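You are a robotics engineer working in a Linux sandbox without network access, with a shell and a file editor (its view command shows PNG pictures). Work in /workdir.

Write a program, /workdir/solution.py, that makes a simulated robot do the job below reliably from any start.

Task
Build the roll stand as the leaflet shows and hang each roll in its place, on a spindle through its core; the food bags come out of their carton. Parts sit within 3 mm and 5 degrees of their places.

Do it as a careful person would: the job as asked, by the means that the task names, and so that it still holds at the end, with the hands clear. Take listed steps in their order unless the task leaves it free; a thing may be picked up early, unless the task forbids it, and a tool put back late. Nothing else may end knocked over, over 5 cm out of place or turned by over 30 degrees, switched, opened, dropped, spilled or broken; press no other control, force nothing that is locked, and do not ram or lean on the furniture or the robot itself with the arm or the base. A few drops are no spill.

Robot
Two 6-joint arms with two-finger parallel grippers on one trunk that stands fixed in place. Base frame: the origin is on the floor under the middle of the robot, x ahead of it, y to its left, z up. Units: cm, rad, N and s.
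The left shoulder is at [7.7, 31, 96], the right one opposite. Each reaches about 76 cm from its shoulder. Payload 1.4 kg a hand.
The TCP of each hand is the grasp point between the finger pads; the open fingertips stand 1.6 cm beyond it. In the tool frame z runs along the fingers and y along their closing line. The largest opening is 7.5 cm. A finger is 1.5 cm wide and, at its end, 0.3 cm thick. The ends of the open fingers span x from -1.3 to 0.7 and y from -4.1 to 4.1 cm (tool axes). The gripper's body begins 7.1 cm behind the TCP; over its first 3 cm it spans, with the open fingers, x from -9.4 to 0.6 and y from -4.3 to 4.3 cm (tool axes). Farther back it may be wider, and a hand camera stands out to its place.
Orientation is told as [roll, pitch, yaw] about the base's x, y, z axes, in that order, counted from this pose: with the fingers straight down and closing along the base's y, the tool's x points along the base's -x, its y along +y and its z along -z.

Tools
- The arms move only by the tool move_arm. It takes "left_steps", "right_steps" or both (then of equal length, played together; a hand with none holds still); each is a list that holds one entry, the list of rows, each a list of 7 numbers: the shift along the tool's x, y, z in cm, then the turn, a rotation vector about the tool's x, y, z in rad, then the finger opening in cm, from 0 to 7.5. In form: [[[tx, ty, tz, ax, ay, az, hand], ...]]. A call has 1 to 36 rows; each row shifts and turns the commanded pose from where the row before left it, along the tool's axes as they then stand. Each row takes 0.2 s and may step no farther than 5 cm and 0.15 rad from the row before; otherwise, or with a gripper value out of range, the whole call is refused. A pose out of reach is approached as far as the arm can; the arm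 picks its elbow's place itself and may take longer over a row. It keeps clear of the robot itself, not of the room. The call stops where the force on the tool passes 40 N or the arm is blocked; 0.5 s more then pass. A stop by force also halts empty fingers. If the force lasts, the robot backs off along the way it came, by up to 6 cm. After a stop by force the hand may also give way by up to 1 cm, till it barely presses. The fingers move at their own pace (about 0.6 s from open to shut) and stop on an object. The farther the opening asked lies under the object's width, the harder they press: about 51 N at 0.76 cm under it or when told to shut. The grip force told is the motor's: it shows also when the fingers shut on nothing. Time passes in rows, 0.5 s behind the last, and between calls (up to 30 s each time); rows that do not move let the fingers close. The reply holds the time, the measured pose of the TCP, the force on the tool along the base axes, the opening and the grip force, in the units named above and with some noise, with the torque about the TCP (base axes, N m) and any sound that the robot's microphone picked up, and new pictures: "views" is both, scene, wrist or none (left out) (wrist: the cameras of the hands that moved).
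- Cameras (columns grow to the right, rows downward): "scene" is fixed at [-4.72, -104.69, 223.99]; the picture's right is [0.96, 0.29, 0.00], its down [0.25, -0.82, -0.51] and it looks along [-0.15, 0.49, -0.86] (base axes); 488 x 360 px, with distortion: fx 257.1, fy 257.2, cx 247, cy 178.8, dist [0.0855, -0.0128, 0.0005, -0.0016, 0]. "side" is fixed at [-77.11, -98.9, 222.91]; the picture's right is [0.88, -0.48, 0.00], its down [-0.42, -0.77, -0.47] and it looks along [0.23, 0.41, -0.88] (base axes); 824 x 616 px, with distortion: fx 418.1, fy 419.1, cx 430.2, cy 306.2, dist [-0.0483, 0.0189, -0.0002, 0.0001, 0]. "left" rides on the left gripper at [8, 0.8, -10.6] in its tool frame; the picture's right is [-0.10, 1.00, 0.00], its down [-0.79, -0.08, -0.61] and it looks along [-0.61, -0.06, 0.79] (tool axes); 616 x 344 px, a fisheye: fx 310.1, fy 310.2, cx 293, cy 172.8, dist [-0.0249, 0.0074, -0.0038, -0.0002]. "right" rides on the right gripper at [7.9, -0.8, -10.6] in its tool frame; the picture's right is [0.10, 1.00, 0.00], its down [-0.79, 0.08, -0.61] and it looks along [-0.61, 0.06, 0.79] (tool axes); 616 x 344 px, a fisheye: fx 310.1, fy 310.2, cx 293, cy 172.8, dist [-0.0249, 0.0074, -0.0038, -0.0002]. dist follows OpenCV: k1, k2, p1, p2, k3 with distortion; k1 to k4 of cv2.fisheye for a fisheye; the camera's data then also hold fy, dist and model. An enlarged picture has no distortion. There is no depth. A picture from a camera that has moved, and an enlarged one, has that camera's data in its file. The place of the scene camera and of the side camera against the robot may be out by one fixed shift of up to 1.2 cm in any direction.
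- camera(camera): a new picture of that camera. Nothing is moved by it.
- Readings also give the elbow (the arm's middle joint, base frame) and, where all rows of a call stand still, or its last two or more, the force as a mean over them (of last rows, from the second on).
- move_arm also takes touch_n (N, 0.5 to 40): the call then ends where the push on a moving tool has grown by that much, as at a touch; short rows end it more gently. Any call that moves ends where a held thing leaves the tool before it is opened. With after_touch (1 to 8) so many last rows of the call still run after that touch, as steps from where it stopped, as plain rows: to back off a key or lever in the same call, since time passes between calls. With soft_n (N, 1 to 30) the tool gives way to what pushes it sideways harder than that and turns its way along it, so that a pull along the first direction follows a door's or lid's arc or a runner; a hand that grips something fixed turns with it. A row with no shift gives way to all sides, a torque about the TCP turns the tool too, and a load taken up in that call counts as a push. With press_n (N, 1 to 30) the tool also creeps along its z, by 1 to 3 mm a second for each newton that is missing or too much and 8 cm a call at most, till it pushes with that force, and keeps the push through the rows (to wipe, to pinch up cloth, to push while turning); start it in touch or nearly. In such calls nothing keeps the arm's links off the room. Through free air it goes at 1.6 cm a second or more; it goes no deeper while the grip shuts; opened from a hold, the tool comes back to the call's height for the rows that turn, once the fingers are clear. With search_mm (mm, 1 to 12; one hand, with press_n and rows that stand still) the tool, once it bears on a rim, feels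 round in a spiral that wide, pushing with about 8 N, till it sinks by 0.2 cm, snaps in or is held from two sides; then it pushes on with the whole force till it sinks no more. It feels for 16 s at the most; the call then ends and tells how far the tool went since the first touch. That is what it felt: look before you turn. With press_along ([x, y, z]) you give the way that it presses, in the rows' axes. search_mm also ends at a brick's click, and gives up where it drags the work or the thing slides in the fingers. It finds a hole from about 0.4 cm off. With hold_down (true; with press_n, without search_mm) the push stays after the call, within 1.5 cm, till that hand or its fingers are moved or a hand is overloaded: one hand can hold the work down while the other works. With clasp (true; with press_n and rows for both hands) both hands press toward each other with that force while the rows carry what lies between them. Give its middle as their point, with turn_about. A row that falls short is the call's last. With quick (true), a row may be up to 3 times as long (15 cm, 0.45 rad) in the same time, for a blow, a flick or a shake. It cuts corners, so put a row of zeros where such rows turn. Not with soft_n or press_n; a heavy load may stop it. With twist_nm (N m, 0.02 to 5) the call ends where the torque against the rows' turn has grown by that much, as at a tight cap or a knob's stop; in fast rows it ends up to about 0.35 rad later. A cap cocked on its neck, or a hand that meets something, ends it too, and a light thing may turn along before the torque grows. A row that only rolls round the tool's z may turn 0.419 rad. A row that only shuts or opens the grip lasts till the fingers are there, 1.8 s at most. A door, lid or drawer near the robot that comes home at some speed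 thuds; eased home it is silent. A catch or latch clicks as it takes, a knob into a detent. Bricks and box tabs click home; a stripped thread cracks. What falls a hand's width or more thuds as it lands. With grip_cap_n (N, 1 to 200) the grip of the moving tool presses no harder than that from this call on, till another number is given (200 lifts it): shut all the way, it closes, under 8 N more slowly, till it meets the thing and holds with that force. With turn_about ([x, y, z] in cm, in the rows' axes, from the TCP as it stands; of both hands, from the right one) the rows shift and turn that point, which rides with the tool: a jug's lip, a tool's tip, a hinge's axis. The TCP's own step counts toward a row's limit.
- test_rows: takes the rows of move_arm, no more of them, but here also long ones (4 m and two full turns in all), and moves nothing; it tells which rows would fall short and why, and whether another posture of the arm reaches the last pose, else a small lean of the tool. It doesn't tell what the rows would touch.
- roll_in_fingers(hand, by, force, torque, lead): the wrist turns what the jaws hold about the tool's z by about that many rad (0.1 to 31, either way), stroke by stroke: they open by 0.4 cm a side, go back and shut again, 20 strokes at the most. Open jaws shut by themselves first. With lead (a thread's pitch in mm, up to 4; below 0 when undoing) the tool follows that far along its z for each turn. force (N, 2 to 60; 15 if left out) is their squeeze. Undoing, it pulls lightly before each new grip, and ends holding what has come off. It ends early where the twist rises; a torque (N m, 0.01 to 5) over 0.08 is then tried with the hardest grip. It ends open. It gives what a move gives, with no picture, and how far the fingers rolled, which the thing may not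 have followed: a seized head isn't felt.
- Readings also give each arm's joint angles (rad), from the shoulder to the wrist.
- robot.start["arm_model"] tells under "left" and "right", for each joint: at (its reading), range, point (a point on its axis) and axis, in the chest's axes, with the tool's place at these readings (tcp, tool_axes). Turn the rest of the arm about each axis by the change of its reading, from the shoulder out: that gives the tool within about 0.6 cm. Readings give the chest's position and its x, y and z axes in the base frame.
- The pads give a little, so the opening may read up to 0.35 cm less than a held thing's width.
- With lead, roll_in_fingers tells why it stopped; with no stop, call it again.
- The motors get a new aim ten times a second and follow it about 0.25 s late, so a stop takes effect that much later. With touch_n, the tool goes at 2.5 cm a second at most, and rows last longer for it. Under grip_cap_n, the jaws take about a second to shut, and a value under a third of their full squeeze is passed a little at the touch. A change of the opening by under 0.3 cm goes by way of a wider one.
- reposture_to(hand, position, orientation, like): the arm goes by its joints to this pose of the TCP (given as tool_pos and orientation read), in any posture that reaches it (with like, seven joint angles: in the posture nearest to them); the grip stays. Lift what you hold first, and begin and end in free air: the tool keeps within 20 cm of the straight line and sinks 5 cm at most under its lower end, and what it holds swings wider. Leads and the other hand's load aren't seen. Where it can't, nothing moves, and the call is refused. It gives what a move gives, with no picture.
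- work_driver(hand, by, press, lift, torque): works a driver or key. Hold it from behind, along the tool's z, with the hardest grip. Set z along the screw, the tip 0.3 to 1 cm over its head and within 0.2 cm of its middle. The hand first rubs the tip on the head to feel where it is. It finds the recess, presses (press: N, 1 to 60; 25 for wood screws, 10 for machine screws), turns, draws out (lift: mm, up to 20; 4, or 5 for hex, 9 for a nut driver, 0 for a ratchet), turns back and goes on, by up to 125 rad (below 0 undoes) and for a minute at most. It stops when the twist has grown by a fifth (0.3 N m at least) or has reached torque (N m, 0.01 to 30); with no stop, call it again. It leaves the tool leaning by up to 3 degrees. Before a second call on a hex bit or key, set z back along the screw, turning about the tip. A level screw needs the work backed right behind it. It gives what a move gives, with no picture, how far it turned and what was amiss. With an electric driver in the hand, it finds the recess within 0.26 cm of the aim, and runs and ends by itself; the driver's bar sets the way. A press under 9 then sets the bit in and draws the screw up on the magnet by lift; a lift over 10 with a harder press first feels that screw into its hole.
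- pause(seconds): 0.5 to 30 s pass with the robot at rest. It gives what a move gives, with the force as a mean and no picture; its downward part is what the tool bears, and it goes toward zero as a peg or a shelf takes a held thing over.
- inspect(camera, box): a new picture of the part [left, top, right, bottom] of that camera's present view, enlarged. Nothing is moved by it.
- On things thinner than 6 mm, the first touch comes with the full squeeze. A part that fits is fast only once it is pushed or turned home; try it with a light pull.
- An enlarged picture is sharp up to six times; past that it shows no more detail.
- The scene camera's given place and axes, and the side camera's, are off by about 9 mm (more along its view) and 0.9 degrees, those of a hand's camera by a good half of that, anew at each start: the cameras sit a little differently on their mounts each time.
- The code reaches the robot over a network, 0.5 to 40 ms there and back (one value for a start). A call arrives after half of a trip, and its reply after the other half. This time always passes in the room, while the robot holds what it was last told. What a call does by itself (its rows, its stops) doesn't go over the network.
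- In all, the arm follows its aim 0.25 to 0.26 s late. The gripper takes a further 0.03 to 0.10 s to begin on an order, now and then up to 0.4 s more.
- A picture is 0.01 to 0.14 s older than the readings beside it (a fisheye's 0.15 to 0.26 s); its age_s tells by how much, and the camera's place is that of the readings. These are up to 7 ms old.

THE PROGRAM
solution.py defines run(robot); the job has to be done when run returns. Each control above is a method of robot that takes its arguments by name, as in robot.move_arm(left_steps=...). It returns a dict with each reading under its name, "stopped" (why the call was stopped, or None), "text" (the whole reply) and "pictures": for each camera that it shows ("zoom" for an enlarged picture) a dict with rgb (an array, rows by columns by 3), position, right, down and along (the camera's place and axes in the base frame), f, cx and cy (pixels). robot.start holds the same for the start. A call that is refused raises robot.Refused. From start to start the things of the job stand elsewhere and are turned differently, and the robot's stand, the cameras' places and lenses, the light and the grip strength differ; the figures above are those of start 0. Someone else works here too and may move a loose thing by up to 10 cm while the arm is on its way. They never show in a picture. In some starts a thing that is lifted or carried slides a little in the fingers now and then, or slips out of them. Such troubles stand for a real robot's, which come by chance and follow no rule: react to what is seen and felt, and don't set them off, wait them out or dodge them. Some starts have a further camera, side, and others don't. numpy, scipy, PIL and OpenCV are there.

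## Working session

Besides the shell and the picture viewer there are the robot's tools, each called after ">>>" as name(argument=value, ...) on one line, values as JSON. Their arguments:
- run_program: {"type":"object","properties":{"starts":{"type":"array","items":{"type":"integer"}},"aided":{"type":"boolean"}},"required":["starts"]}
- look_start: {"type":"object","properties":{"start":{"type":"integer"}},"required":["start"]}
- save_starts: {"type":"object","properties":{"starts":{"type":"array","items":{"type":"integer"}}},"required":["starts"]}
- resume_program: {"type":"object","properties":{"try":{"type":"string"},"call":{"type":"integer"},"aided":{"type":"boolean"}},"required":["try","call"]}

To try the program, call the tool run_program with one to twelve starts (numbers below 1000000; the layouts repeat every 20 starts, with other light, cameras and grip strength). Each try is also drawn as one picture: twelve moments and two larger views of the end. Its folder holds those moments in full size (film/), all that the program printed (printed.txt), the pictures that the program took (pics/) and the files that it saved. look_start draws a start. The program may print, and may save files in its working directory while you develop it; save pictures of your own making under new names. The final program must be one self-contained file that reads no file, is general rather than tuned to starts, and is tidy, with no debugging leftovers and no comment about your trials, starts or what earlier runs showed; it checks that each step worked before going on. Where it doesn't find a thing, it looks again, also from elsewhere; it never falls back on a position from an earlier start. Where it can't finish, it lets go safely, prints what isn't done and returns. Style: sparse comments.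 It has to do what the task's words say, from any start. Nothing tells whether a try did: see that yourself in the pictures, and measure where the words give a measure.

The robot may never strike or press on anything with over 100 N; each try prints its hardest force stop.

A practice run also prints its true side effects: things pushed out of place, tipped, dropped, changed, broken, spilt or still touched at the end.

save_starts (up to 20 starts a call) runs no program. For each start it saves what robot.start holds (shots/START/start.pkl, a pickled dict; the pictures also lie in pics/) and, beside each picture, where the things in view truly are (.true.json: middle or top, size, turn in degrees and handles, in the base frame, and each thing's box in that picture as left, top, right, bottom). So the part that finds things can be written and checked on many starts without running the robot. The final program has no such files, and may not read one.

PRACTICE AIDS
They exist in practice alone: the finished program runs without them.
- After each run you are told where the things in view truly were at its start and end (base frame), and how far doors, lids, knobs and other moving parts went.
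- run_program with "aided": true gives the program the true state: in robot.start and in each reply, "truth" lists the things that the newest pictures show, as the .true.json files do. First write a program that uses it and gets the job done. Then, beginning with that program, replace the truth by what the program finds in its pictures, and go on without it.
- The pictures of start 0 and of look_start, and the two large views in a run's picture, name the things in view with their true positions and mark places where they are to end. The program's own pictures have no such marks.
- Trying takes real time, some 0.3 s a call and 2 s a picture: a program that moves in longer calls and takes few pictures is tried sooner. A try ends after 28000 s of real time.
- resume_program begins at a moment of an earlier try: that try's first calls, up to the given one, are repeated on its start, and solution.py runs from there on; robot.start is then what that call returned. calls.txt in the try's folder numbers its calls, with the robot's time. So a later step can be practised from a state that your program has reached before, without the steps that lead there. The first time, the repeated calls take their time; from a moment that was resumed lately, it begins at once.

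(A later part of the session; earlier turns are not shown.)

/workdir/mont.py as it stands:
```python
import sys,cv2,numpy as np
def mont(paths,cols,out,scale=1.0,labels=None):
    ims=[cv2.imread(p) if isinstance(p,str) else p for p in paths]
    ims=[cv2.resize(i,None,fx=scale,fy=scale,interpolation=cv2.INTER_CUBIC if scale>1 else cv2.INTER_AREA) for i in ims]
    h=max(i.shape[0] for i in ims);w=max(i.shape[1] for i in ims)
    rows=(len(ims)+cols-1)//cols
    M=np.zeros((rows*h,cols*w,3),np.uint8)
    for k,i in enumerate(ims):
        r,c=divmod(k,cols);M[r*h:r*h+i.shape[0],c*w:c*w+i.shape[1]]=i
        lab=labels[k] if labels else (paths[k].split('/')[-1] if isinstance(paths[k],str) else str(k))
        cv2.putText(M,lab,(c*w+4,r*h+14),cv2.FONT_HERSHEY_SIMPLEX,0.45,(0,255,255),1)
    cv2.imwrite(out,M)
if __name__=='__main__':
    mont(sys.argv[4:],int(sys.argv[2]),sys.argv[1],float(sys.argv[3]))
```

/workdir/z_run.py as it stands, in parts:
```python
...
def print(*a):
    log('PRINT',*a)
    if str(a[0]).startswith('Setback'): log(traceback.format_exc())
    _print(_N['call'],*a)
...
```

```bash
cd /workdir && cat lg.py | head -50; cat z_run.py; ls runs | tail -12; python3 lg.py 026_start73 0 2>/dev/null | head -80
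```

```text
"""lg.py run_glob level [from_call [to_call]]: level 0 = steps, 1 = +fits/moves summary, 2 = +main movers, 3 = all"""
import sys,glob,re
a=sys.argv;lv=int(a[2]);lo=int(a[3]) if len(a)>3 else 0;hi=int(a[4]) if len(a)>4 else 9999
for f in sorted(glob.glob(f'runs/{a[1]}/log.txt')):
    print('==',f);out=[];c=0;last=9;lw="";pw=''
    for l in open(f):
        l=l.rstrip();m=re.match(r'c(\d+) (.*)',l)
        if not m: continue
        c=int(m[1]);t=m[2]
        if not lo<=c<=hi: continue
        w=t.split()[0] if t.split() else ''
        if w=='Traceback' or (w=='!!' and pw=='!!'): continue
        pw=w
        k=3 if w.startswith('~') or w in('recheck','sight','try_place') else 2 if w.startswith(('*','=TRUE','=SEEN')) or w in('settle','jaws','rise') else 1 if re.match(r'fit\d',w) or w in('slide','go','watch','align','park','calibrate','let_go','scan','lift','show','seek','RELEASE','enter','audit','insert','fill','load','line_up','run_in','find','!!') else None if w=='->' else 0
        if k is None:
            if last<=lv and out and not (lw=='settle'): out[-1]+=' '+t.strip()
            continue
        last,lw=k,w
        if w=='slide': t=re.sub(r'(\([^()]*\) )+(\([^()]*\) )',r'..\2',t)
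        t=re.sub(r"\{[^}]*\}|( \.)+(?= |$)| sd \([^)]*\)" if lv<3 else r"\{[^}]*\}",'',t)
        if k<=lv: out.append(f'{c} {t.strip()}'[:200])
    print('\n'.join(out))
_KEY=dict(base='stand base',panel='panel',rail='rail',spindle='spindle',carton='carton',silver='silver',brown='brown',blue='blue',white='white')
def _true_board(T):
    pan=sorted([t['centre'] for t in T if 'panel' in t['name']],key=lambda c:-c[1]);br=[t['centre'] for t in T if 'brown' in t['name']]
    if len(pan)<2 or not br: return None
    d=np.array(pan[0])-br[0];yaw=np.arctan2(-d[0],d[1])
    return flat_pose(*(np.array(pan[0][:2])-42.5*np.array([-np.sin(yaw),np.cos(yaw)])),BOARD_Z,yaw)
def _truth(self,parts,tag='=TRUE'):
    B=_TRUTH.get('board')
    if B is None or 'now' not in _TRUTH: return
    for p in parts:
        if not isinstance(p,Part): continue
        mid=apply(inv(self.board.pose)@p.pose,(p.shape.low+p.shape.high)/2)
        c=[(apply(inv(B),t['centre']),t) for t in _TRUTH['now'] if _KEY.get(p.name,'?') in t['name'] and not (p.name=='white' and 'carton' in t['name'])]
        if c:
            v,t=min(c,key=lambda a:np.linalg.norm(a[0]-mid))
            dy=(np.degrees(heading(inv(self.board.pose)@p.pose))-t['yaw']+np.degrees(heading(B))+45)%90-45
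            bad=np.linalg.norm(mid-v)>(1.5 if p.name=='carton' else 0.7) or (abs(dy)>3 and abs(p.pose[2,0])<0.5 and abs(p.pose[2,1])<0.2)
            log(f"    {'WRONG' if bad and tag=='=SEEN' else tag} {p.name} ({_v(v,1)}) tilt {t['tilt']} h {t['foot_top_z'][1]-t['foot_top_z'][0]:.1f} err ({_v(mid-v,1)}|{dy:.1f})")
def _after(name,fn):
    old=getattr(Job,name)
    def g(self,*a,**k):
        r=old(self,*a,**k);fn(self,r,*a,**k);return r
    setattr(Job,name,g)
def _before(name,fn):
    old=getattr(Job,name)
    def g(self,*a,**k):
        fn(self,*a,**k);return old(self,*a,**k)
    setattr(Job,name,g)
_after('recheck',lambda s,r,hands,doubts,views=None:_truth(s,list(doubts)+[t for t in s.limbs(*s.hands) if t in s.things and t not in doubts],'=SEEN' if r else '=TRUE'))
_after('find',lambda s,r,part,g:(log('FOUND' if r else 'NOTFOUND',part.name,_fmt(part.place)),_truth(s,[part],'=SEEN')))
_before('let_go',lambda s,hand,holder:log('RELEASE',hand.held.name,_d(offset(np.eye(4),inv(holder.pose)@hand.held.pose)),'F',_v(hand.force,0)))
_before('take',lambda s,hand,part,g:log('TAKE',hand.name,part.name,f"x{-g[0,3]*np.sign(g[0,0]):.1f} z{g[2,3]:.1f} l{np.arcsin(-g[0,2]*np.sign(g[0,0])):.1f} s{np.arcsin(g[2,1]):.1f}"))
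def _dump(s,what):
    keep,s.recent=s.recent,[];dump(f"step{_N['call']:03d}",dict(cell=s,truth=_TRUTH,n=_N));s.recent=keep;log(what,f"t={_N['t']:.0f}")
_before('step',lambda s:_dump(s,'STEP'))
_before('recover',lambda s,n:_dump(s,f'RECOVER {n}'))
_rel=Job.relocate
def _r(s,part,views,bias):
    p=part.place;dump(f"reloc{_N['call']:03d}",dict(cell=s,part=part,views=views,truth=_TRUTH));_rel(s,part,views,bias);log('RELOCATE',part.name,_d(offset(p,part.place)))
Job.relocate=_r
_det=Job.detect
def _dd(s,part,views,guesses):
    if s.base is not None and (_N['call']>40 or part.name in ('carton','white','spindle')): dump(f"det{_N['call']:03d}{part.name}",dict(cell=s,part=part,views=views,guesses=guesses,truth=_TRUTH))
    return _det(s,part,views,guesses)
Job.detect=_dd
_LAST={}
def _moved(s,r,control,**k):
    B=_TRUTH.get('board')
    if B is None or not r.get('pictures') or 'now' not in _TRUTH: return
    held=[(t.name,apply(inv(s.board.pose)@t.pose,(t.shape.low+t.shape.high)/2)) for t in s.things if any(t.rides(h) for h in s.hands)]
    for t in _TRUTH['now']:
        c=apply(inv(B),t['centre']);old=_LAST.setdefault(t['name'],[])
        if any(_KEY[n] in t['name'] and np.linalg.norm(m-c)<8 for n,m in held): continue
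        if all(np.linalg.norm(c-o)>0.22 for o in old):
            if _N['call']>30: log('    MOVED',t['name'],_v(c,1),'tilt',t['tilt'],'near',_v(min(old,key=lambda o:np.linalg.norm(o-c)),1) if old else '')
            old.append(c)
_after('call',_moved)
_rack=Job.in_rack
def _rk(s,part):
    r=_rack(s,part);log('RACK',part.name,_fmt(part.place),r);return r
Job.in_rack=_rk
_print=print
def print(*a):
    log('PRINT',*a)
    if str(a[0]).startswith('Setback'): log(traceback.format_exc())
    _print(_N['call'],*a)
KEEP=False
class _Un(pickle.Unpickler):
    def persistent_load(s,k): return None if k=='robot' else globals()[k[6:]] if k.startswith('class:') else _SHAPES.get(k)
RESUME=None
#RESUME#
_run=run
def run(robot):
    global Job
    r=_Robot(robot)
    if RESUME:
        d=_Un(open(RESUME,'rb')).load();c=d['cell'];c.robot=r;c.recent=[];_TRUTH.update(d['truth']);_N.update(d['n'])
        _J=Job;Job=lambda r:c
    elif 'truth' in robot.start:
        tr=robot.start['truth'];_TRUTH['board']=_true_board(tr['things'] if isinstance(tr,dict) else tr)
    try: _run(r)
    except Exception as e: log(traceback.format_exc());_print('CRASH',_N['call'],repr(e))
    _print(_N['call'],_N['t'],round(time.time()-_T0))
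025_start37
025_start38
025_start43
025_start46
025_start53
025_start60
026_start15
026_start27
026_start66
026_start70
026_start73
026_start78
== runs/026_start73/log.txt
0 find_board
5 locate left
10 locate right
31 RACK panel (0,38.7,0.3|0,0,0) True
31 RACK panel (0,42.5,0.3|0,0,0) True
31 RACK rail (0,31.1,0.8|0,0,0) True
31 RACK rail (0,34.9,0.8|0,0,0) True
31 RACK spindle (0,17.9,1.8|0,0,0) True
31 RACK spindle (0,21.2,1.8|0,0,0) True
31 RACK spindle (0,24.5,1.8|0,0,0) True
31 RACK spindle (0,27.8,1.8|0,0,0) True
31 FOUND base (0,0,0|0,0,0)
34 FOUND carton (0.3,-40.7,0|0,0,0)
34 FOUND silver (-0.1,-33.3,1.9|0,0,0)
34 FOUND brown (0,-18.6,2.3|0,0,0)
34 FOUND blue (-0.1,-25.9,1.9|0,0,0)
34 FOUND white (-8.1,-52,0.9|0,0,173)
34 STEP t=87
34 TAKE left panel x-4.7 z5.4 l0.6 s0.0
64 MOVED slotted side panel 0.1,-11.3,7.7 tilt 0 near 0,38.7,6.2
64 STEP t=184
64 TAKE left panel x1.2 z6.6 l0.3 s0.0
89 MOVED slotted side panel 0,11.2,7.7 tilt 0 near 0.1,-11.3,7.7
89 STEP t=244
89 TAKE left rail x4.5 z2.1 l0.2 s0.0
99 TAKE right rail x0.3 z1.6 l-0.0 s-1.6
129 MOVED notched tie rail 12.1,-0.1,11.6 tilt 0 near 0,31.1,2.4
129 STEP t=337
129 TAKE left rail x0.0 z2.1 l0.2 s0.0
155 MOVED notched tie rail -12.2,0,6.2 tilt 0 near 12.1,-0.1,11.6
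155 STEP t=408
155 TAKE right silver x-2.0 z0.3 l0.3 s0.0
164 TAKE left spindle x-12.3 z0.4 l0.6 s0.0
173 thread silver spindle
192 hang right silver roll
204 MOVED roll spindle 8.3,0.2,10.7 tilt 15 near 0,17.9,1.8
205 EXAM silver True 3 silver 0.32 sd 0.06 spindle 0.29 sd 0.21
210 MOVED roll spindle 8.4,-0.1,10.7 tilt 15 near 8.3,0.2,10.7
211 EXAM silver True 3 silver 0.05 sd 0.06 spindle 0.15 sd 0.21
220 EXAM silver True 3 silver 0.11 sd 0.07 spindle 0.02 sd 0.21
227 EXAM silver True 3 silver -0.11 sd 0.05
234 EXAM silver True 3 silver -0.00 sd 0.05
238 MOVED silver foil roll 8.4,0.1,10.1 tilt 33 near 0,-33.4,1.8
241 EXAM silver True 5 silver 0.20 sd 0.05 spindle -0.26 sd 0.03
245 EXAM silver True 4 silver 0.13 sd 0.02 spindle -0.32 sd 0.02
249 EXAM silver True 4 silver 0.15 sd 0.02 spindle -0.25 sd 0.02
254 EXAM silver True 5 silver 0.14 sd 0.02 spindle -0.29 sd 0.02
254 PRINT Setback: the silver roll does not sit in its place.
254 RECOVER 1 t=596
257 STEP t=602
257 TAKE right silver x-3.0 z0.3 l0.7 s-0.4
269 hang right silver roll
273 WRONG spindle (8.5,-0.3,14.5) tilt 14 h 1.5 err (-0.2,-2.4,-0.1|1.2)
279 WRONG spindle (8.3,0.4,10.7) tilt 15 h 1.5 err (0,-2.2,0.1|0.5)
279 EXAM silver True 4 silver 0.59 sd 0.03 spindle -1.83 sd 0.35
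288 MOVED roll spindle 8.4,1.1,10.7 tilt 15 near 8.3,0.2,10.7
290 EXAM silver False  silver 0.63 sd 0.00 spindle -0.93 sd 0.00
294 WRONG spindle (8.4,1.1,10.7) tilt 15 h 1.5 err (-0.1,-2.4,0.3|0.2)
294 EXAM silver True 4 silver 0.63 sd 0.05 spindle -1.20 sd 0.18
303 MOVED roll spindle 8.4,1.7,10.7 tilt 15 near 8.4,1.1,10.7
305 WRONG spindle (8.4,1.7,10.7) tilt 15 h 1.5 err (-0.1,-3.3,0.2|0.1)
305 EXAM silver True 4 silver 0.54 sd 0.05 spindle -1.56 sd 0.36
313 MOVED roll spindle 8.3,2.4,10.5 tilt 15 near 8.4,1.7,10.7
315 EXAM silver False  silver 0.36 sd 0.00 spindle -0.94 sd 0.00
319 EXAM silver False  silver 0.37 sd 0.00 spindle -0.94 sd 0.00
323 PRINT Setback: the silver does not show over its place.
323 RECOVER 2 t=718
327 WRONG spindle (8.4,2.1,15.3) tilt 14 h 1.6 err (-0.1,-3.3,0|-0.1) -> True -> True
328 RELOCATE spindle (3.36,-0.05,-0.08|0,0.5,-0.3) -> False
330 put_back right
330 put_down right
338 MOVED roll spindle 5.6,-33.6,1.1 tilt 48 near 8.4,-0.1,10.7
338 MOVED silver foil roll 4.4,-33.7,1.8 tilt 6 near 0,-33.4,1.8
338 STEP t=752
338 TAKE right silver x-3.0 z0.3 l0.5 s0.0
342 WRONG silver (4.4,-33.7,1.8) tilt 6 h 3.8 err (-0.9,0,0.3|-0.5) -> True -> True
347 centre silver spindle
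349 TAKE left spindle x-12.3 z0.4 l0.7 s0.0
362 hang right silver roll
```

```bash
cd /workdir && python3 lg.py 026_start73 3 192 212 | cut -c1-190 | head -70; python3 lg.py 026_start73 3 257 280 | cut -c1-190 | grep -v settle | head -70
```

```text
== runs/026_start73/log.txt
192 hang right silver roll
192 go right (59.3,-0.8,91.2|-144,14,-80)
192 park left ->  off (-0.35,-0.09,-0.57|-0.2,1,0.4) F -11,-7,-4 w 3.52
194 watch left .
195 align right (8.4,0,15.1|0,0,90) 0.40 .
195 settle right (59.3,-0.8,89.9|-144,14,-80) 0.40 14
196 recheck . .
197 fit46 1.1s 390:0.90 463:0.89
197 *right (0.04,0.03,0.05|-0.1,-0.1,-0.1) sd (0.07,0.05,0.05|0.1,0.1,0.1)
197 *left (-0.13,0.03,-0.11|-0.1,0,-0.1) sd (0.06,0.06,0.07|0.1,0.1,0.1)
197 ~spindle (-0.3,-0.14,0.04|0,-0.2,-0.4) sd (0.21,0.08,0.11|0,0.5,0.4) 28:0.94 16:0.88
197 *base (-0.04,-0.02,0.03|-0.1,0,-0.1) sd (0.05,0.07,0.04|0.1,0.1,0.1) 623:0.90 125:0.79
197 ~carton (-0.09,0.05,0.01|0,0,0) sd (0.1,0.14,0.05|0.2,0.2,0.5) 14:0.81 7:0.93
197 *silver (0.13,-0.13,-0.2|0,0,0) sd (0.06,0.03,0.04|0,0.4,0.2) 133:0.84 86:0.91
197 ~brown (0,0,0|0,0,0) sd (0.08,0.1,0.17|0,0.9,0.4) 0:0.00 0:0.00
197 ~blue (0,0,0|0,0,0) sd (0.09,0.08,0.11|0,0.7,0.3) 1:1.00 0:0.00
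197 ~white (0,0,-0.04|0,0.2,0) sd (0.1,0.12,0.11|0,0.6,0.5) 17:0.87 12:0.83
197 =SEEN silver (8.4,0.2,14.7) tilt 34 h 5.0 err (0,-0.2,0.1|0.3)
197 =SEEN spindle (8.7,-0.1,14) tilt 40 h 1.9 err (-0.2,-0.1,0.1|-0.1)
197 =SEEN base (0,0,1.4) tilt 0 h 2.8 err (-0.1,0,0.1|0.1)
197 settle right (59.1,-0.7,89.5|-144,14,-81) 0.15
202 slide right (59.2,-0.7,85.8|-144,14,-81) ->  off (0.15,-0.04,0.39|0.2,-0.2,-0.2) F 0,0,0 w 3.52
204 MOVED roll spindle 8.3,0.2,10.7 tilt 15 near 0,17.9,1.8
205 recheck . . .
205 fit47 1.3s 330:0.86 380:0.84 232:0.91
205 *right (-0.09,0.04,-0.03|-0.1,0.1,-0.2) sd (0.05,0.04,0.04|0.1,0.1,0.1)
205 *left (-0.05,0.02,0.02|0,0,0.1) sd (0.05,0.05,0.05|0.1,0.1,0.1)
205 *spindle (0.33,0,0|0,-0.3,0.1) sd (0.21,0.09,0.21|0,0.8,0.4) 63:0.92 43:0.91
205 *base (0.03,-0.06,0|0,0,0) sd (0.05,0.05,0.03|0.1,0.1,0.1) 775:0.90 201:0.85
205 ~carton (0,0.01,0|0,0,0) sd (0.12,0.14,0.05|0.2,0.2,0.5) 1:1.00 0:0.00
205 *silver (-0.04,-0.01,0.05|0,0.1,-0.2) sd (0.06,0.03,0.03|0,0.3,0.2) 128:0.70 59:0.88
205 ~brown (0,0,0|0,0,0) sd (0.08,0.1,0.17|0,0.9,0.4) 0:0.00 0:0.00
205 ~blue (0,0,0|0,0,0) sd (0.09,0.09,0.12|0,0.7,0.3) 0:0.00 0:0.00
205 ~white (0,0,0|0,0,0) sd (0.12,0.14,0.15|0,0.8,0.5) 0:0.00 0:0.00
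205 =SEEN silver (8.3,0.5,11.2) tilt 35 h 5.1 err (0,-0.3,0.1|-0.2)
205 =SEEN spindle (8.3,0.2,10.7) tilt 15 h 1.5 err (0,-0.1,0.1|0.2)
205 =SEEN base (0,0,1.4) tilt 0 h 2.8 err (-0.1,-0.1,0.1|0.1)
205 EXAM silver True 3 silver 0.32 sd 0.06 spindle 0.29 sd 0.21
205 slide right (59.2,-0.7,85.8|-144,14,-80) ->  off (0.15,-0.02,0.33|0.2,-0.4,-0.3) F 1,1,0 w 3.52
206 slide right (59.3,-0.7,87.7|-144,14,-81) ->  off (0.04,-0.15,0.04|0.2,0.1,-0.1) F 11,8,-2 w 3.52
207 settle right (59.2,-1,87.2|-144,14,-80) 0.10 3
208 slide right (59.2,-1,85.8|-144,14,-80) ->  off (0.09,0.07,0.52|0.2,-0.3,0) F -2,-1,0 w 3.52
210 MOVED roll spindle 8.4,-0.1,10.7 tilt 15 near 8.3,0.2,10.7
211 recheck . . .
211 fit48 1.3s 337:0.86 379:0.83 243:0.86
211 *right (0.01,-0.01,0|0.1,0,0) sd (0.05,0.04,0.04|0.1,0.1,0.1)
211 *left (-0.01,0,-0.02|0,0,0) sd (0.04,0.04,0.05|0.1,0.1,0.1)
211 *spindle (0.08,-0.05,0.12|0,-0.7,-0.1) sd (0.21,0.09,0.21|0,0.8,0.4) 64:0.84 45:0.91
211 *base (-0.01,0.03,0.01|0,0,0) sd (0.04,0.05,0.03|0.1,0.1,0.1) 780:0.90 200:0.88
211 ~carton (0,0.01,-0.01|0,0,0) sd (0.12,0.14,0.05|0.2,0.2,0.5) 2:1.00 0:0.00
211 *silver (0.06,-0.04,-0.04|0,-0.2,0.2) sd (0.06,0.03,0.03|0,0.3,0.2) 138:0.65 64:0.84
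211 ~brown (0,0,0|0,0,0) sd (0.08,0.1,0.17|0,0.9,0.4) 0:0.00 0:0.00
211 ~blue (0,0,0|0,0,0) sd (0.09,0.09,0.12|0,0.7,0.3) 0:0.00 0:0.00
211 ~white (0,0,0|0,0,0) sd (0.12,0.14,0.15|0,0.8,0.5) 0:0.00 0:0.00
211 =SEEN silver (8.4,0.1,11.2) tilt 35 h 5.2 err (0,-0.2,0.2|0.3)
211 =SEEN spindle (8.4,-0.1,10.7) tilt 15 h 1.5 err (-0.1,0.1,0.3|0.0)
211 =SEEN base (0,0,1.4) tilt 0 h 2.8 err (-0.1,0,0.1|0.1)
211 EXAM silver True 3 silver 0.05 sd 0.06 spindle 0.15 sd 0.21
211 slide right (59.1,-0.9,85.8|-144,14,-81) ->  off (0.15,0,0.55|0.5,-0.4,0.2) F 1,0,0 w 3.52
212 slide right (59.3,-0.9,88|-144,14,-80)
== runs/026_start73/log.txt
257 recheck . . .
257 fit56 0.7s 869:0.93
257 *left (0.01,0.01,0.01|-0.1,0,0) sd (0.03,0.04,0.03|0.1,0.1,0.1)
257 ~spindle (-0.07,-0.07,-0.01|0,-0.2,0.3) sd (0.11,0.07,0.12|0,0.5,0.4) 22:0.80 12:0.99
257 *base (0.02,0,-0.02|0,0,0.1) sd (0.04,0.02,0.04|0.1,0.1,0.1) 517:0.88 115:0.91
257 ~carton (0.02,0.07,-0.01|0,0,0) sd (0.07,0.13,0.05|0.2,0.2,0.5) 29:0.95 5:0.72
257 ~silver (0.05,0.03,0.04|0,0,-0.2) sd (0.1,0.04,0.1|0,0.4,0.3) 96:0.76 31:0.99
257 ~brown (0,0,0|0,0,0) sd (0.07,0.06,0.12|0,0.7,0.2) 1:1.00 0:0.00
257 ~blue (0,-0.01,0.06|0,-0.1,0) sd (0.07,0.08,0.1|0,0.7,0.4) 15:0.89 2:0.50
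257 =SEEN base (0,0,1.4) tilt 0 h 2.8 err (-0.1,0,0.1|0.2) -> True -> True
257 STEP t=602
257 load silver roll
257 TAKE right silver x-3.0 z0.3 l0.7 s-0.4
257 jaws right 7.50 -> w 7.49
258 park left
259 go right (57.2,-1.6,90.3|-151,37,-72) ->  off (0.16,-0.13,0.05|-0.2,-0.2,-0.2) F 10,4,2 w 7.49
261 seek right silver
261 sight . silver
262 recheck . . .
262 fit57 0.4s 482:0.91
262 *right (-0.05,-0.03,-0.04|0.1,-0.1,-0.1) sd (0.08,0.08,0.07|0.1,0.1,0.1)
262 ~spindle (0,0,0|0,0,0) sd (0.12,0.09,0.15|0,0.7,0.4) 0:0.00 0:0.00
262 *base (0.02,-0.08,-0.01|0.1,0.1,-0.2) sd (0.08,0.1,0.05|0.1,0.1,0.2) 445:0.92 106:0.93
262 *silver (-0.15,0,-0.05|0,0.5,0.2) sd (0.32,0.05,0.07|0,0.4,0.4) 41:0.66 12:0.84
262 =SEEN silver (8.4,0.1,10.1) tilt 33 h 4.9 err (0,-0.2,0.1|-0.5)
262 =SEEN base (0,0,1.4) tilt 0 h 2.8 err (-0.1,0,0.1|-0.0) -> True -> True
262 jaws right 4.50 -> w 4.47
264 slide right (59.4,-1.8,85.4|-151,36,-72) ->  off (-0.01,-0.17,-0.18|0,0.4,-0.4) F -9,-4,0 w 4.47
267 jaws right 0 -> w 3.54
268 lift right
268 slide right (59.5,-1.8,91.2|-151,37,-72) ->  off (-0.41,-0.3,-1.57|-1,2.2,-0.1) F 11,3,-1 w 3.54
269 hang right silver roll
269 go right (59.3,-1.9,91.4|-151,37,-72) ->  off (-0.21,-0.18,-0.71|-0.9,1,-0.3) F 3,1,-2 w 3.54
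270 watch left .
271 align right (8.4,0,15.1|0,0,90) 0.40 .
272 recheck . .
273 fit58 0.7s 437:0.89 534:0.97
273 *right (0.04,0.01,0.03|0,0,-0.1) sd (0.05,0.06,0.04|0.1,0.1,0.1)
273 *left (-0.02,0.06,-0.03|0,0,-0.1) sd (0.03,0.04,0.04|0.1,0.1,0.1)
273 *spindle (-0.43,-0.04,-0.01|0,-0.5,-0.2) sd (0.11,0.06,0.08|0,0.4,0.3) 21:0.93 5:0.24
273 *base (-0.01,0.11,-0.02|0,-0.1,0.2) sd (0.06,0.03,0.04|0.1,0.1,0.1) 410:0.95 130:0.95
273 *silver (-0.03,0.01,-0.11|0,0,0.1) sd (0.03,0.05,0.03|0,0.2,0.3) 115:0.81 77:0.80
273 fit59 0.7s 440:0.89 546:0.96
273 *right (0.01,0,0.02|0,0,0) sd (0.04,0.05,0.04|0.1,0.1,0.1)
273 *left (0,0.01,0|0,0,0) sd (0.03,0.04,0.03|0.1,0.1,0.1)
273 *spindle (-1.97,0.02,-0.14|0,0,0.2) sd (0.07,0.12,0.12|0,0.5,0.7) 21:0.96 7:0.71
273 *base (0,0.11,-0.04|0,-0.2,0.2) sd (0.05,0.03,0.05|0.1,0.1,0.1) 423:0.95 136:0.95
273 *silver (-0.03,0,-0.1|0,-0.1,0) sd (0.03,0.05,0.03|0,0.2,0.3) 115:0.82 77:0.81
273 =SEEN silver (8.4,-0.2,15.1) tilt 33 h 4.9 err (-0.1,0,0.1|0.0)
273 WRONG spindle (8.5,-0.3,14.5) tilt 14 h 1.5 err (-0.2,-2.4,-0.1|1.2)
273 =SEEN base (0,0,1.4) tilt 0 h 2.8 err (-0.1,0.1,0.1|0.2)
275 slide right (59.3,-1.2,85.8|-151,37,-72) ->  off (0.11,0.18,0.53|0.2,-0.3,0) F 7,1,0 w 3.54
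279 recheck . . .
279 fit60 1.5s 318:0.94 527:0.96 142:0.89 154:0.89
279 *right (0.04,-0.01,-0.04|0,0,0) sd (0.03,0.04,0.03|0.1,0.1,0.1)
279 *left (0,0.03,-0.01|0,0,0) sd (0.03,0.03,0.03|0.1,0.1,0.1)
279 *spindle (0,-0.05,-0.01|0,0,0.2) sd (0.35,0.09,0.14|0,0.8,0.5) 25:0.96 0:0.00
279 *base (-0.03,0.03,-0.01|0.1,0,0.1) sd (0.05,0.02,0.03|0.1,0.1,0.1) 604:0.95 160:0.90
279 *silver (0.04,-0.05,0.01|0,-0.2,-0.3) sd (0.03,0.02,0.02|0,0.1,0.1) 135:0.75 78:0.84
279 =SEEN silver (8.4,0.6,11.2) tilt 33 h 5.0 err (0,0,0.1|0.1)
279 WRONG spindle (8.3,0.4,10.7) tilt 15 h 1.5 err (0,-2.2,0.1|0.5)
279 =SEEN base (0,0,1.4) tilt 0 h 2.8 err (-0.1,0.1,0.1|0.3)
279 EXAM silver True 4 silver 0.59 sd 0.03 spindle -1.83 sd 0.35
279 slide right (59.2,-2.2,85.8|-151,37,-72) ->  off (0.19,0.17,0.27|0.3,-0.5,0.3) F 5,1,-1 w 3.54
280 slide right (59.4,-2,87.7|-150,37,-71)
```

```bash
cd /workdir && cat src/c_vision.py | sed -n 95,306p
```

```text
            return unit(np.concatenate([m, np.ones_like(m[..., :1])], -1))
        table = np.linspace(0, 1.4, 200)
        angle = np.interp(np.linalg.norm(m, axis=-1, keepdims=True), self.warp(table), table)
        return np.concatenate([unit(m) * np.sin(angle), np.cos(angle)], -1)

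    def shows(self, p, margin=4):
        uv = self.pixels(p)
        return ((uv >= margin) & (uv < self.size - 1 - margin)).all(-1) & (unit(p)[..., 2] > 0.48)

    def grid(self, step):
        """Pixel positions all over the picture."""
        return np.stack(np.meshgrid(*(np.arange(step / 2 - 0.5, n, step) for n in self.size)), -1)


def cast(eye, rays, parts):
    """For rays from a camera at pose eye: the distance, part, colour and normal of what each meets."""
    depth, which = np.full(len(rays), np.inf), np.full(len(rays), -1)
    colour, normal = np.full(len(rays), OTHER), np.tile(Z, (len(rays), 1))
    for k, part in enumerate(parts):
        pose = part.pose
        M = inv(pose) @ eye
        index, t, c, n = part.shape.cast(M[:3, 3], rays @ M[:3, :3].T)
        nearer = t < depth[index]
        index = index[nearer]
        depth[index], which[index], colour[index], normal[index] = t[nearer], k, c[nearer], n[nearer] @ pose[:3, :3].T
    return depth, which, colour, normal


def in_sight(eye, points, parts):
    """Which points, given in the camera's axes, nothing hides."""
    return cast(eye, unit(points), parts)[0] > np.linalg.norm(points, axis=1) - 1.0


def outline(view, parts, wanted):
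    """The marks of the wanted parts that should show as clean edges, and what lies to each side of them."""
    eye, found, parts = view.pose, [], parts + view.blockers
    for k, part in enumerate(parts):
        if part in wanted:
            M = inv(eye) @ part.pose
            points, tangents = part.shape.marks(inv(M)[:3, 3])
            found.append(np.c_[apply(M, points), tangents @ M[:3, :3].T, np.full(len(points), k), tangents[:, 0]])
    found = np.vstack(found)
    found = found[view.shows(found[:, :3], 6)]
    p, owner = found[:, :3], found[:, 6].astype(int)
    uv = view.pixels(p)
    slope = np.stack([view.pixels(p + 1e-3 * axis) - uv for axis in np.eye(3)], -1) * 1e3
    normal = unit(np.einsum("nij,nj->ni", slope, found[:, 3:6])) @ [[0, 1], [-1, 0]]
    cells = np.c_[(uv / 4).round(), (2 * np.abs(normal[:, 0])).round(), owner]
    rays = view.rays(uv[:, None] + normal[:, None] * np.array([-3.2, -0.9, 0.9, 3.2])[:, None])
    depth, which, colour, facing = (a.reshape(len(p), 4, *a.shape[1:]) for a in cast(eye, rays.reshape(-1, 3), parts))
    far = np.linalg.norm(p, axis=1)[:, None]
    bright = np.array([DARK not in part.shape.colours for part in parts])[owner, None]
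    colour = np.where((colour == DARK) & bright & (depth > far + 4), OTHER, colour)
    own = (which[:, 1:3] == owner[:, None]) & (np.abs(depth[:, 1:3] - far) < 0.6 + far * 0.015)
    keep = own.any(1) & (depth[:, 1:3] > far - 0.8 - far * 0.015).all(1)
    surface = np.where(colour == HOLE, CARD, colour)
    keep &= (surface[:, 0] == surface[:, 1]) & (surface[:, 2] == surface[:, 3])
    keep &= ((colour != DARK) | (which == owner[:, None])).all(1) & (colour != DARK).any(1)
    alike = np.einsum("nkd,nkd->nk", facing[:, :3], facing[:, 1:])
    round_side = np.array([isinstance(part.shape, Rod) for part in parts] + [False])[which[:, 1:3]]
    crease = ((alike[:, [0, 2]] > 0.95) | round_side).all(1) & ((alike[:, 1] < 0.8) | (which[:, 1] != which[:, 2]))
    keep = np.flatnonzero(keep & ((colour[:, 1] != colour[:, 2]) | crease))
    keep = keep[np.unique(cells[keep], axis=0, return_index=True)[1]]
    lit = np.where(round_side.any(1), 0, facing[:, 2, 2] - facing[:, 1, 2])
    dark = np.isin(colour[:, 1:3], (DARK, HOLE))
    lit = np.where(dark.any(1), np.where(dark[:, 0], 1, -1), lit)
    pull = np.einsum("ni,nij->nj", normal, slope) @ eye[:3, :3].T
    return dict(point=apply(eye, p[keep]), pull=pull[keep], uv=uv[keep], normal=normal[keep], owner=owner[keep],
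                sides=colour[keep, 1:3], lit=lit[keep], across=np.abs(found[keep, 7]) < 0.5)


def edges_near(view, marks, reach, count=4):
    """For each mark, the offsets (px) of the likeliest edges along its normal, and their merits."""
    steps = np.arange(-reach - 4, reach + 4.1, 0.5)
    uv = marks["uv"][:, None] + marks["normal"][:, None] * steps[:, None]
    beside = marks["normal"][:, None, ::-1] * (1.2, -1.2)
    rgb = sum(sample(view.rgb, uv + k * beside) for k in (-1, 0, 1)) / 3
    rise = gaussian_filter1d(rgb, 1.2, axis=1, order=1) * 2
    light = rise.mean(-1)
    tint = np.linalg.norm(rise - light[..., None], axis=-1)
    rows = np.arange(len(uv))
    differ = ((marks["sides"][:, 0] != marks["sides"][:, 1]) & (marks["sides"].max(1) < DARK))[:, None]
    strength = np.hypot(light * np.where(differ, 0.45, 1), tint * np.where(differ, 2, 1))
    akin = sample(view.akin, uv)
    before, after = akin[rows, :, marks["sides"][:, 0]], akin[rows, :, marks["sides"][:, 1]]
    match = np.roll(before, 5, 1) * np.roll(after, -5, 1)
    swapped = np.roll(before, -5, 1) * np.roll(after, 5, 1)
    same = np.maximum(np.roll(before * after, 5, 1), np.roll(before * after, -5, 1))
    match = np.where(differ, np.maximum(match - 0.6 * np.maximum(swapped, same), 0.15 * match), 0.6 * match)
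    match *= np.where(~differ & (light * marks["lit"][:, None] < 0) & (abs(marks["lit"]) > 0.4)[:, None], 0.3, 1)
    contrast = strength / (rgb.mean(-1) + 25)
    left, right = np.roll(strength, 1, 1), np.roll(strength, -1, 1)
    merit = match * contrast ** 2 / (contrast ** 2 + 0.025 ** 2) * ((strength > left) & (strength >= right))
    merit[:, np.abs(steps) > reach] = 0
    place = steps + 0.25 * np.clip((right - left) / np.maximum(2 * strength - left - right, 1e-6), -1, 1)
    best = np.argsort(-merit * np.exp(-0.5 * (steps / reach) ** 2), axis=1)[:, :count]
    return place[rows[:, None], best], merit[rows[:, None], best]


def spread(*sigmas):
    """A covariance from the shifts' sigmas (cm) and the turns' (degrees)."""
    return np.diag(np.r_[sigmas[:3], np.radians(sigmas[3:])] ** 2)


def carried(cov, T):
    """A covariance of nudges to some frame, told for the frame that lies at T in it."""
    R = T[:3, :3].T
    A = np.block([[R, -R @ np.cross(np.eye(3), T[:3, 3])], [np.zeros((3, 3)), R]])
    return A @ cov @ A.T


class Fit:
    """Moves hands and parts, each within its covariance, till their edges lie on those in the views."""

    def __init__(self, views, parts, wanted, doubts):
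        self.views, self.parts, self.wanted = views, parts, wanted
        self.movers = list(doubts)
        self.origins = [m.place.copy() for m in self.movers]
        self.root = block_diag(*[np.linalg.cholesky(cov + 1e-10 * np.eye(6)) for cov in doubts.values()])
        self.state, self.cov = np.zeros(len(self.root)), np.eye(len(self.root))
        self.information = np.eye(len(self.root))
        for width, starts in ((2.2, 24), (1.6, 6), (1.0, 0), (0.7, 0)):
            if not self.measure(width):
                break
            self.step(width, starts)

    def measure(self, width):
        rows = []
        for number, view in enumerate(self.views):
            marks = outline(view, self.parts, self.wanted)
            if not len(marks["uv"]):
                continue
            J = np.zeros((len(marks["uv"]), len(self.state)))
            for k, mover in enumerate(self.movers):
                moved = np.array([part.rides(mover) for part in self.parts])[marks["owner"]]
                pose = mover.pose
                pull = marks["pull"] @ pose[:3, :3] * (moved - float(view.camera.rides(mover)))[:, None]
                J[:, 6 * k:6 * k + 6] = np.c_[pull, np.cross(apply(inv(pose), marks["point"]), pull)]
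            J = J @ self.root
            doubt = np.sqrt(((J @ self.cov) * J).sum(1))
            reach = int(np.clip(3 * np.percentile(doubt, 97) + 2.5 * width, 4, 45))
            found = edges_near(view, marks, reach, 3 if reach < 10 else 6)
            place, merit = (np.pad(a, ((0, 0), (0, 6 - a.shape[1]))) for a in found)
            noise = np.hypot(0.6, 0.025 * np.linalg.norm(marks["pull"], axis=1))
            rows.append((J, place, merit, noise, marks["owner"], np.full(len(J), number), marks["across"],
                         marks["sides"][:, 0] != marks["sides"][:, 1]))
        self.owner = np.zeros(0, int)
        if rows:
            self.J, place, self.merit, self.noise, self.owner, self.view, self.across, self.bold = (
                np.concatenate(a) for a in zip(*rows))
            self.place = place + (self.J @ self.state)[:, None]
            # Parts with few marks count for more, so that each is fitted in its own right.
            self.weight = np.minimum(1.0, 120 / np.bincount(self.owner)[self.owner]) ** 0.5
        return bool(rows)

    def settle(self, state, widths):
        """Expectation-maximisation from a state; returns its score, the state and its information."""
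        for width in widths:
            sigma = self.noise * width / 0.6
            miss = self.place - (self.J @ state)[:, None]
            odds = self.merit * np.exp(-0.5 * (miss / sigma[:, None]) ** 2)
            total = odds.sum(1) + 0.08
            weight = self.weight * (1 - 0.08 / total) / (2.0 * sigma) ** 2
            mean = (odds * miss).sum(1) / np.maximum(total - 0.08, 1e-9)
            information = np.eye(len(state)) + self.J.T @ (weight[:, None] * self.J)
            state = state + np.linalg.solve(information, self.J.T @ (weight * mean) - state)
        return 0.25 * self.weight @ np.log(total / 0.08) - 0.5 * state @ state, state, information

    def step(self, width, starts):
        root = np.linalg.cholesky(self.cov)
        doubt = np.percentile(np.linalg.norm(self.J @ root, axis=1), 90)
        widths = np.geomspace(max(width, 0.6 * doubt), width, 5)
        tries = [self.settle(self.state, np.r_[widths, width]), self.settle(self.state, [width] * 4)]
        if doubt > 1.2 * width:
            for _ in range(starts):
                tries.append(self.settle(self.state + 1.2 * root @ RANDOM.normal(size=len(root)), widths[1:]))
        for k in range(0, len(root), 6):
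            for _ in range(starts // 4):
                kick = np.zeros(len(root))
                kick[k:k + 6] = 1.3 * RANDOM.normal(size=6)
                tries.append(self.settle(best_of(tries)[1] + root @ kick, [2 * width, width, width]))
        _, self.state, self.information = best_of(tries)
        self.cov = np.linalg.inv(self.information) * 4 + (self.cov * 0.08 if starts else 0)
        for mover, origin, d in zip(self.movers, self.origins, (self.root @ self.state).reshape(-1, 6)):
            mover.place = nudge(origin, d)

    def undo(self, mover):
        mover.place = self.origins[self.movers.index(mover)]

    def support(self, parts, view=None, across=False, clear=0.08):
        """How many marks of these parts were looked for, and the share of them that lie on an edge."""
        mine = np.isin(self.owner, [self.parts.index(p) for p in parts])
        if mine.any():
            mine &= (self.across | (not across)) & (view is None or self.view == self.views.index(view))
        if not mine.any():
            return 0, 0.0
        miss = np.abs(self.place - (self.J @ self.state)[:, None])
        hit = ((miss < 2 * self.noise[:, None]) * np.minimum(1, self.merit / clear)).max(1)
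        weight = np.where(self.bold, 1.0, 0.3)[mine]
        return int(mine.sum()), float(weight @ hit[mine] / weight.sum())

    def shows(self, part):
        """Whether the edges of a part and of what is fixed in it were found, those across their length too."""
        family = [part] + [other for other in self.wanted if other.holder is part and other not in self.movers]
        (count, share), (ends, end_share) = self.support(family), self.support(family, across=True)
        least = {"silver": 0.5, "spindle": 0.65}.get(part.name, 0.6)
        return count >= 8 and share > least and (end_share > 0.35 or ends < 5)

    def doubt(self, mover):
        """The covariance left, in the mover's own axes."""
        rows = self.root[6 * self.movers.index(mover):][:6]
        return rows @ np.linalg.solve(self.information, rows.T)
```

```bash
cd /workdir && ls runs/026_start73 | grep -E "fit0(47|48|58|59|60)"; python3 -c "
from PIL import Image
for n in (47,58,59,60): print(Image.open(f'runs/026_start73/fit{n:03d}.jpg').size)"; python3 mont.py v/a.png 1 0.8 runs/026_start73/fit047.jpg runs/026_start73/fit059.jpg
```

```text
fit047.jpg
fit048.jpg
fit058.jpg
fit059.jpg
fit060.jpg
(924, 1956)
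(924, 1032)
(924, 1032)
(924, 2880)
```

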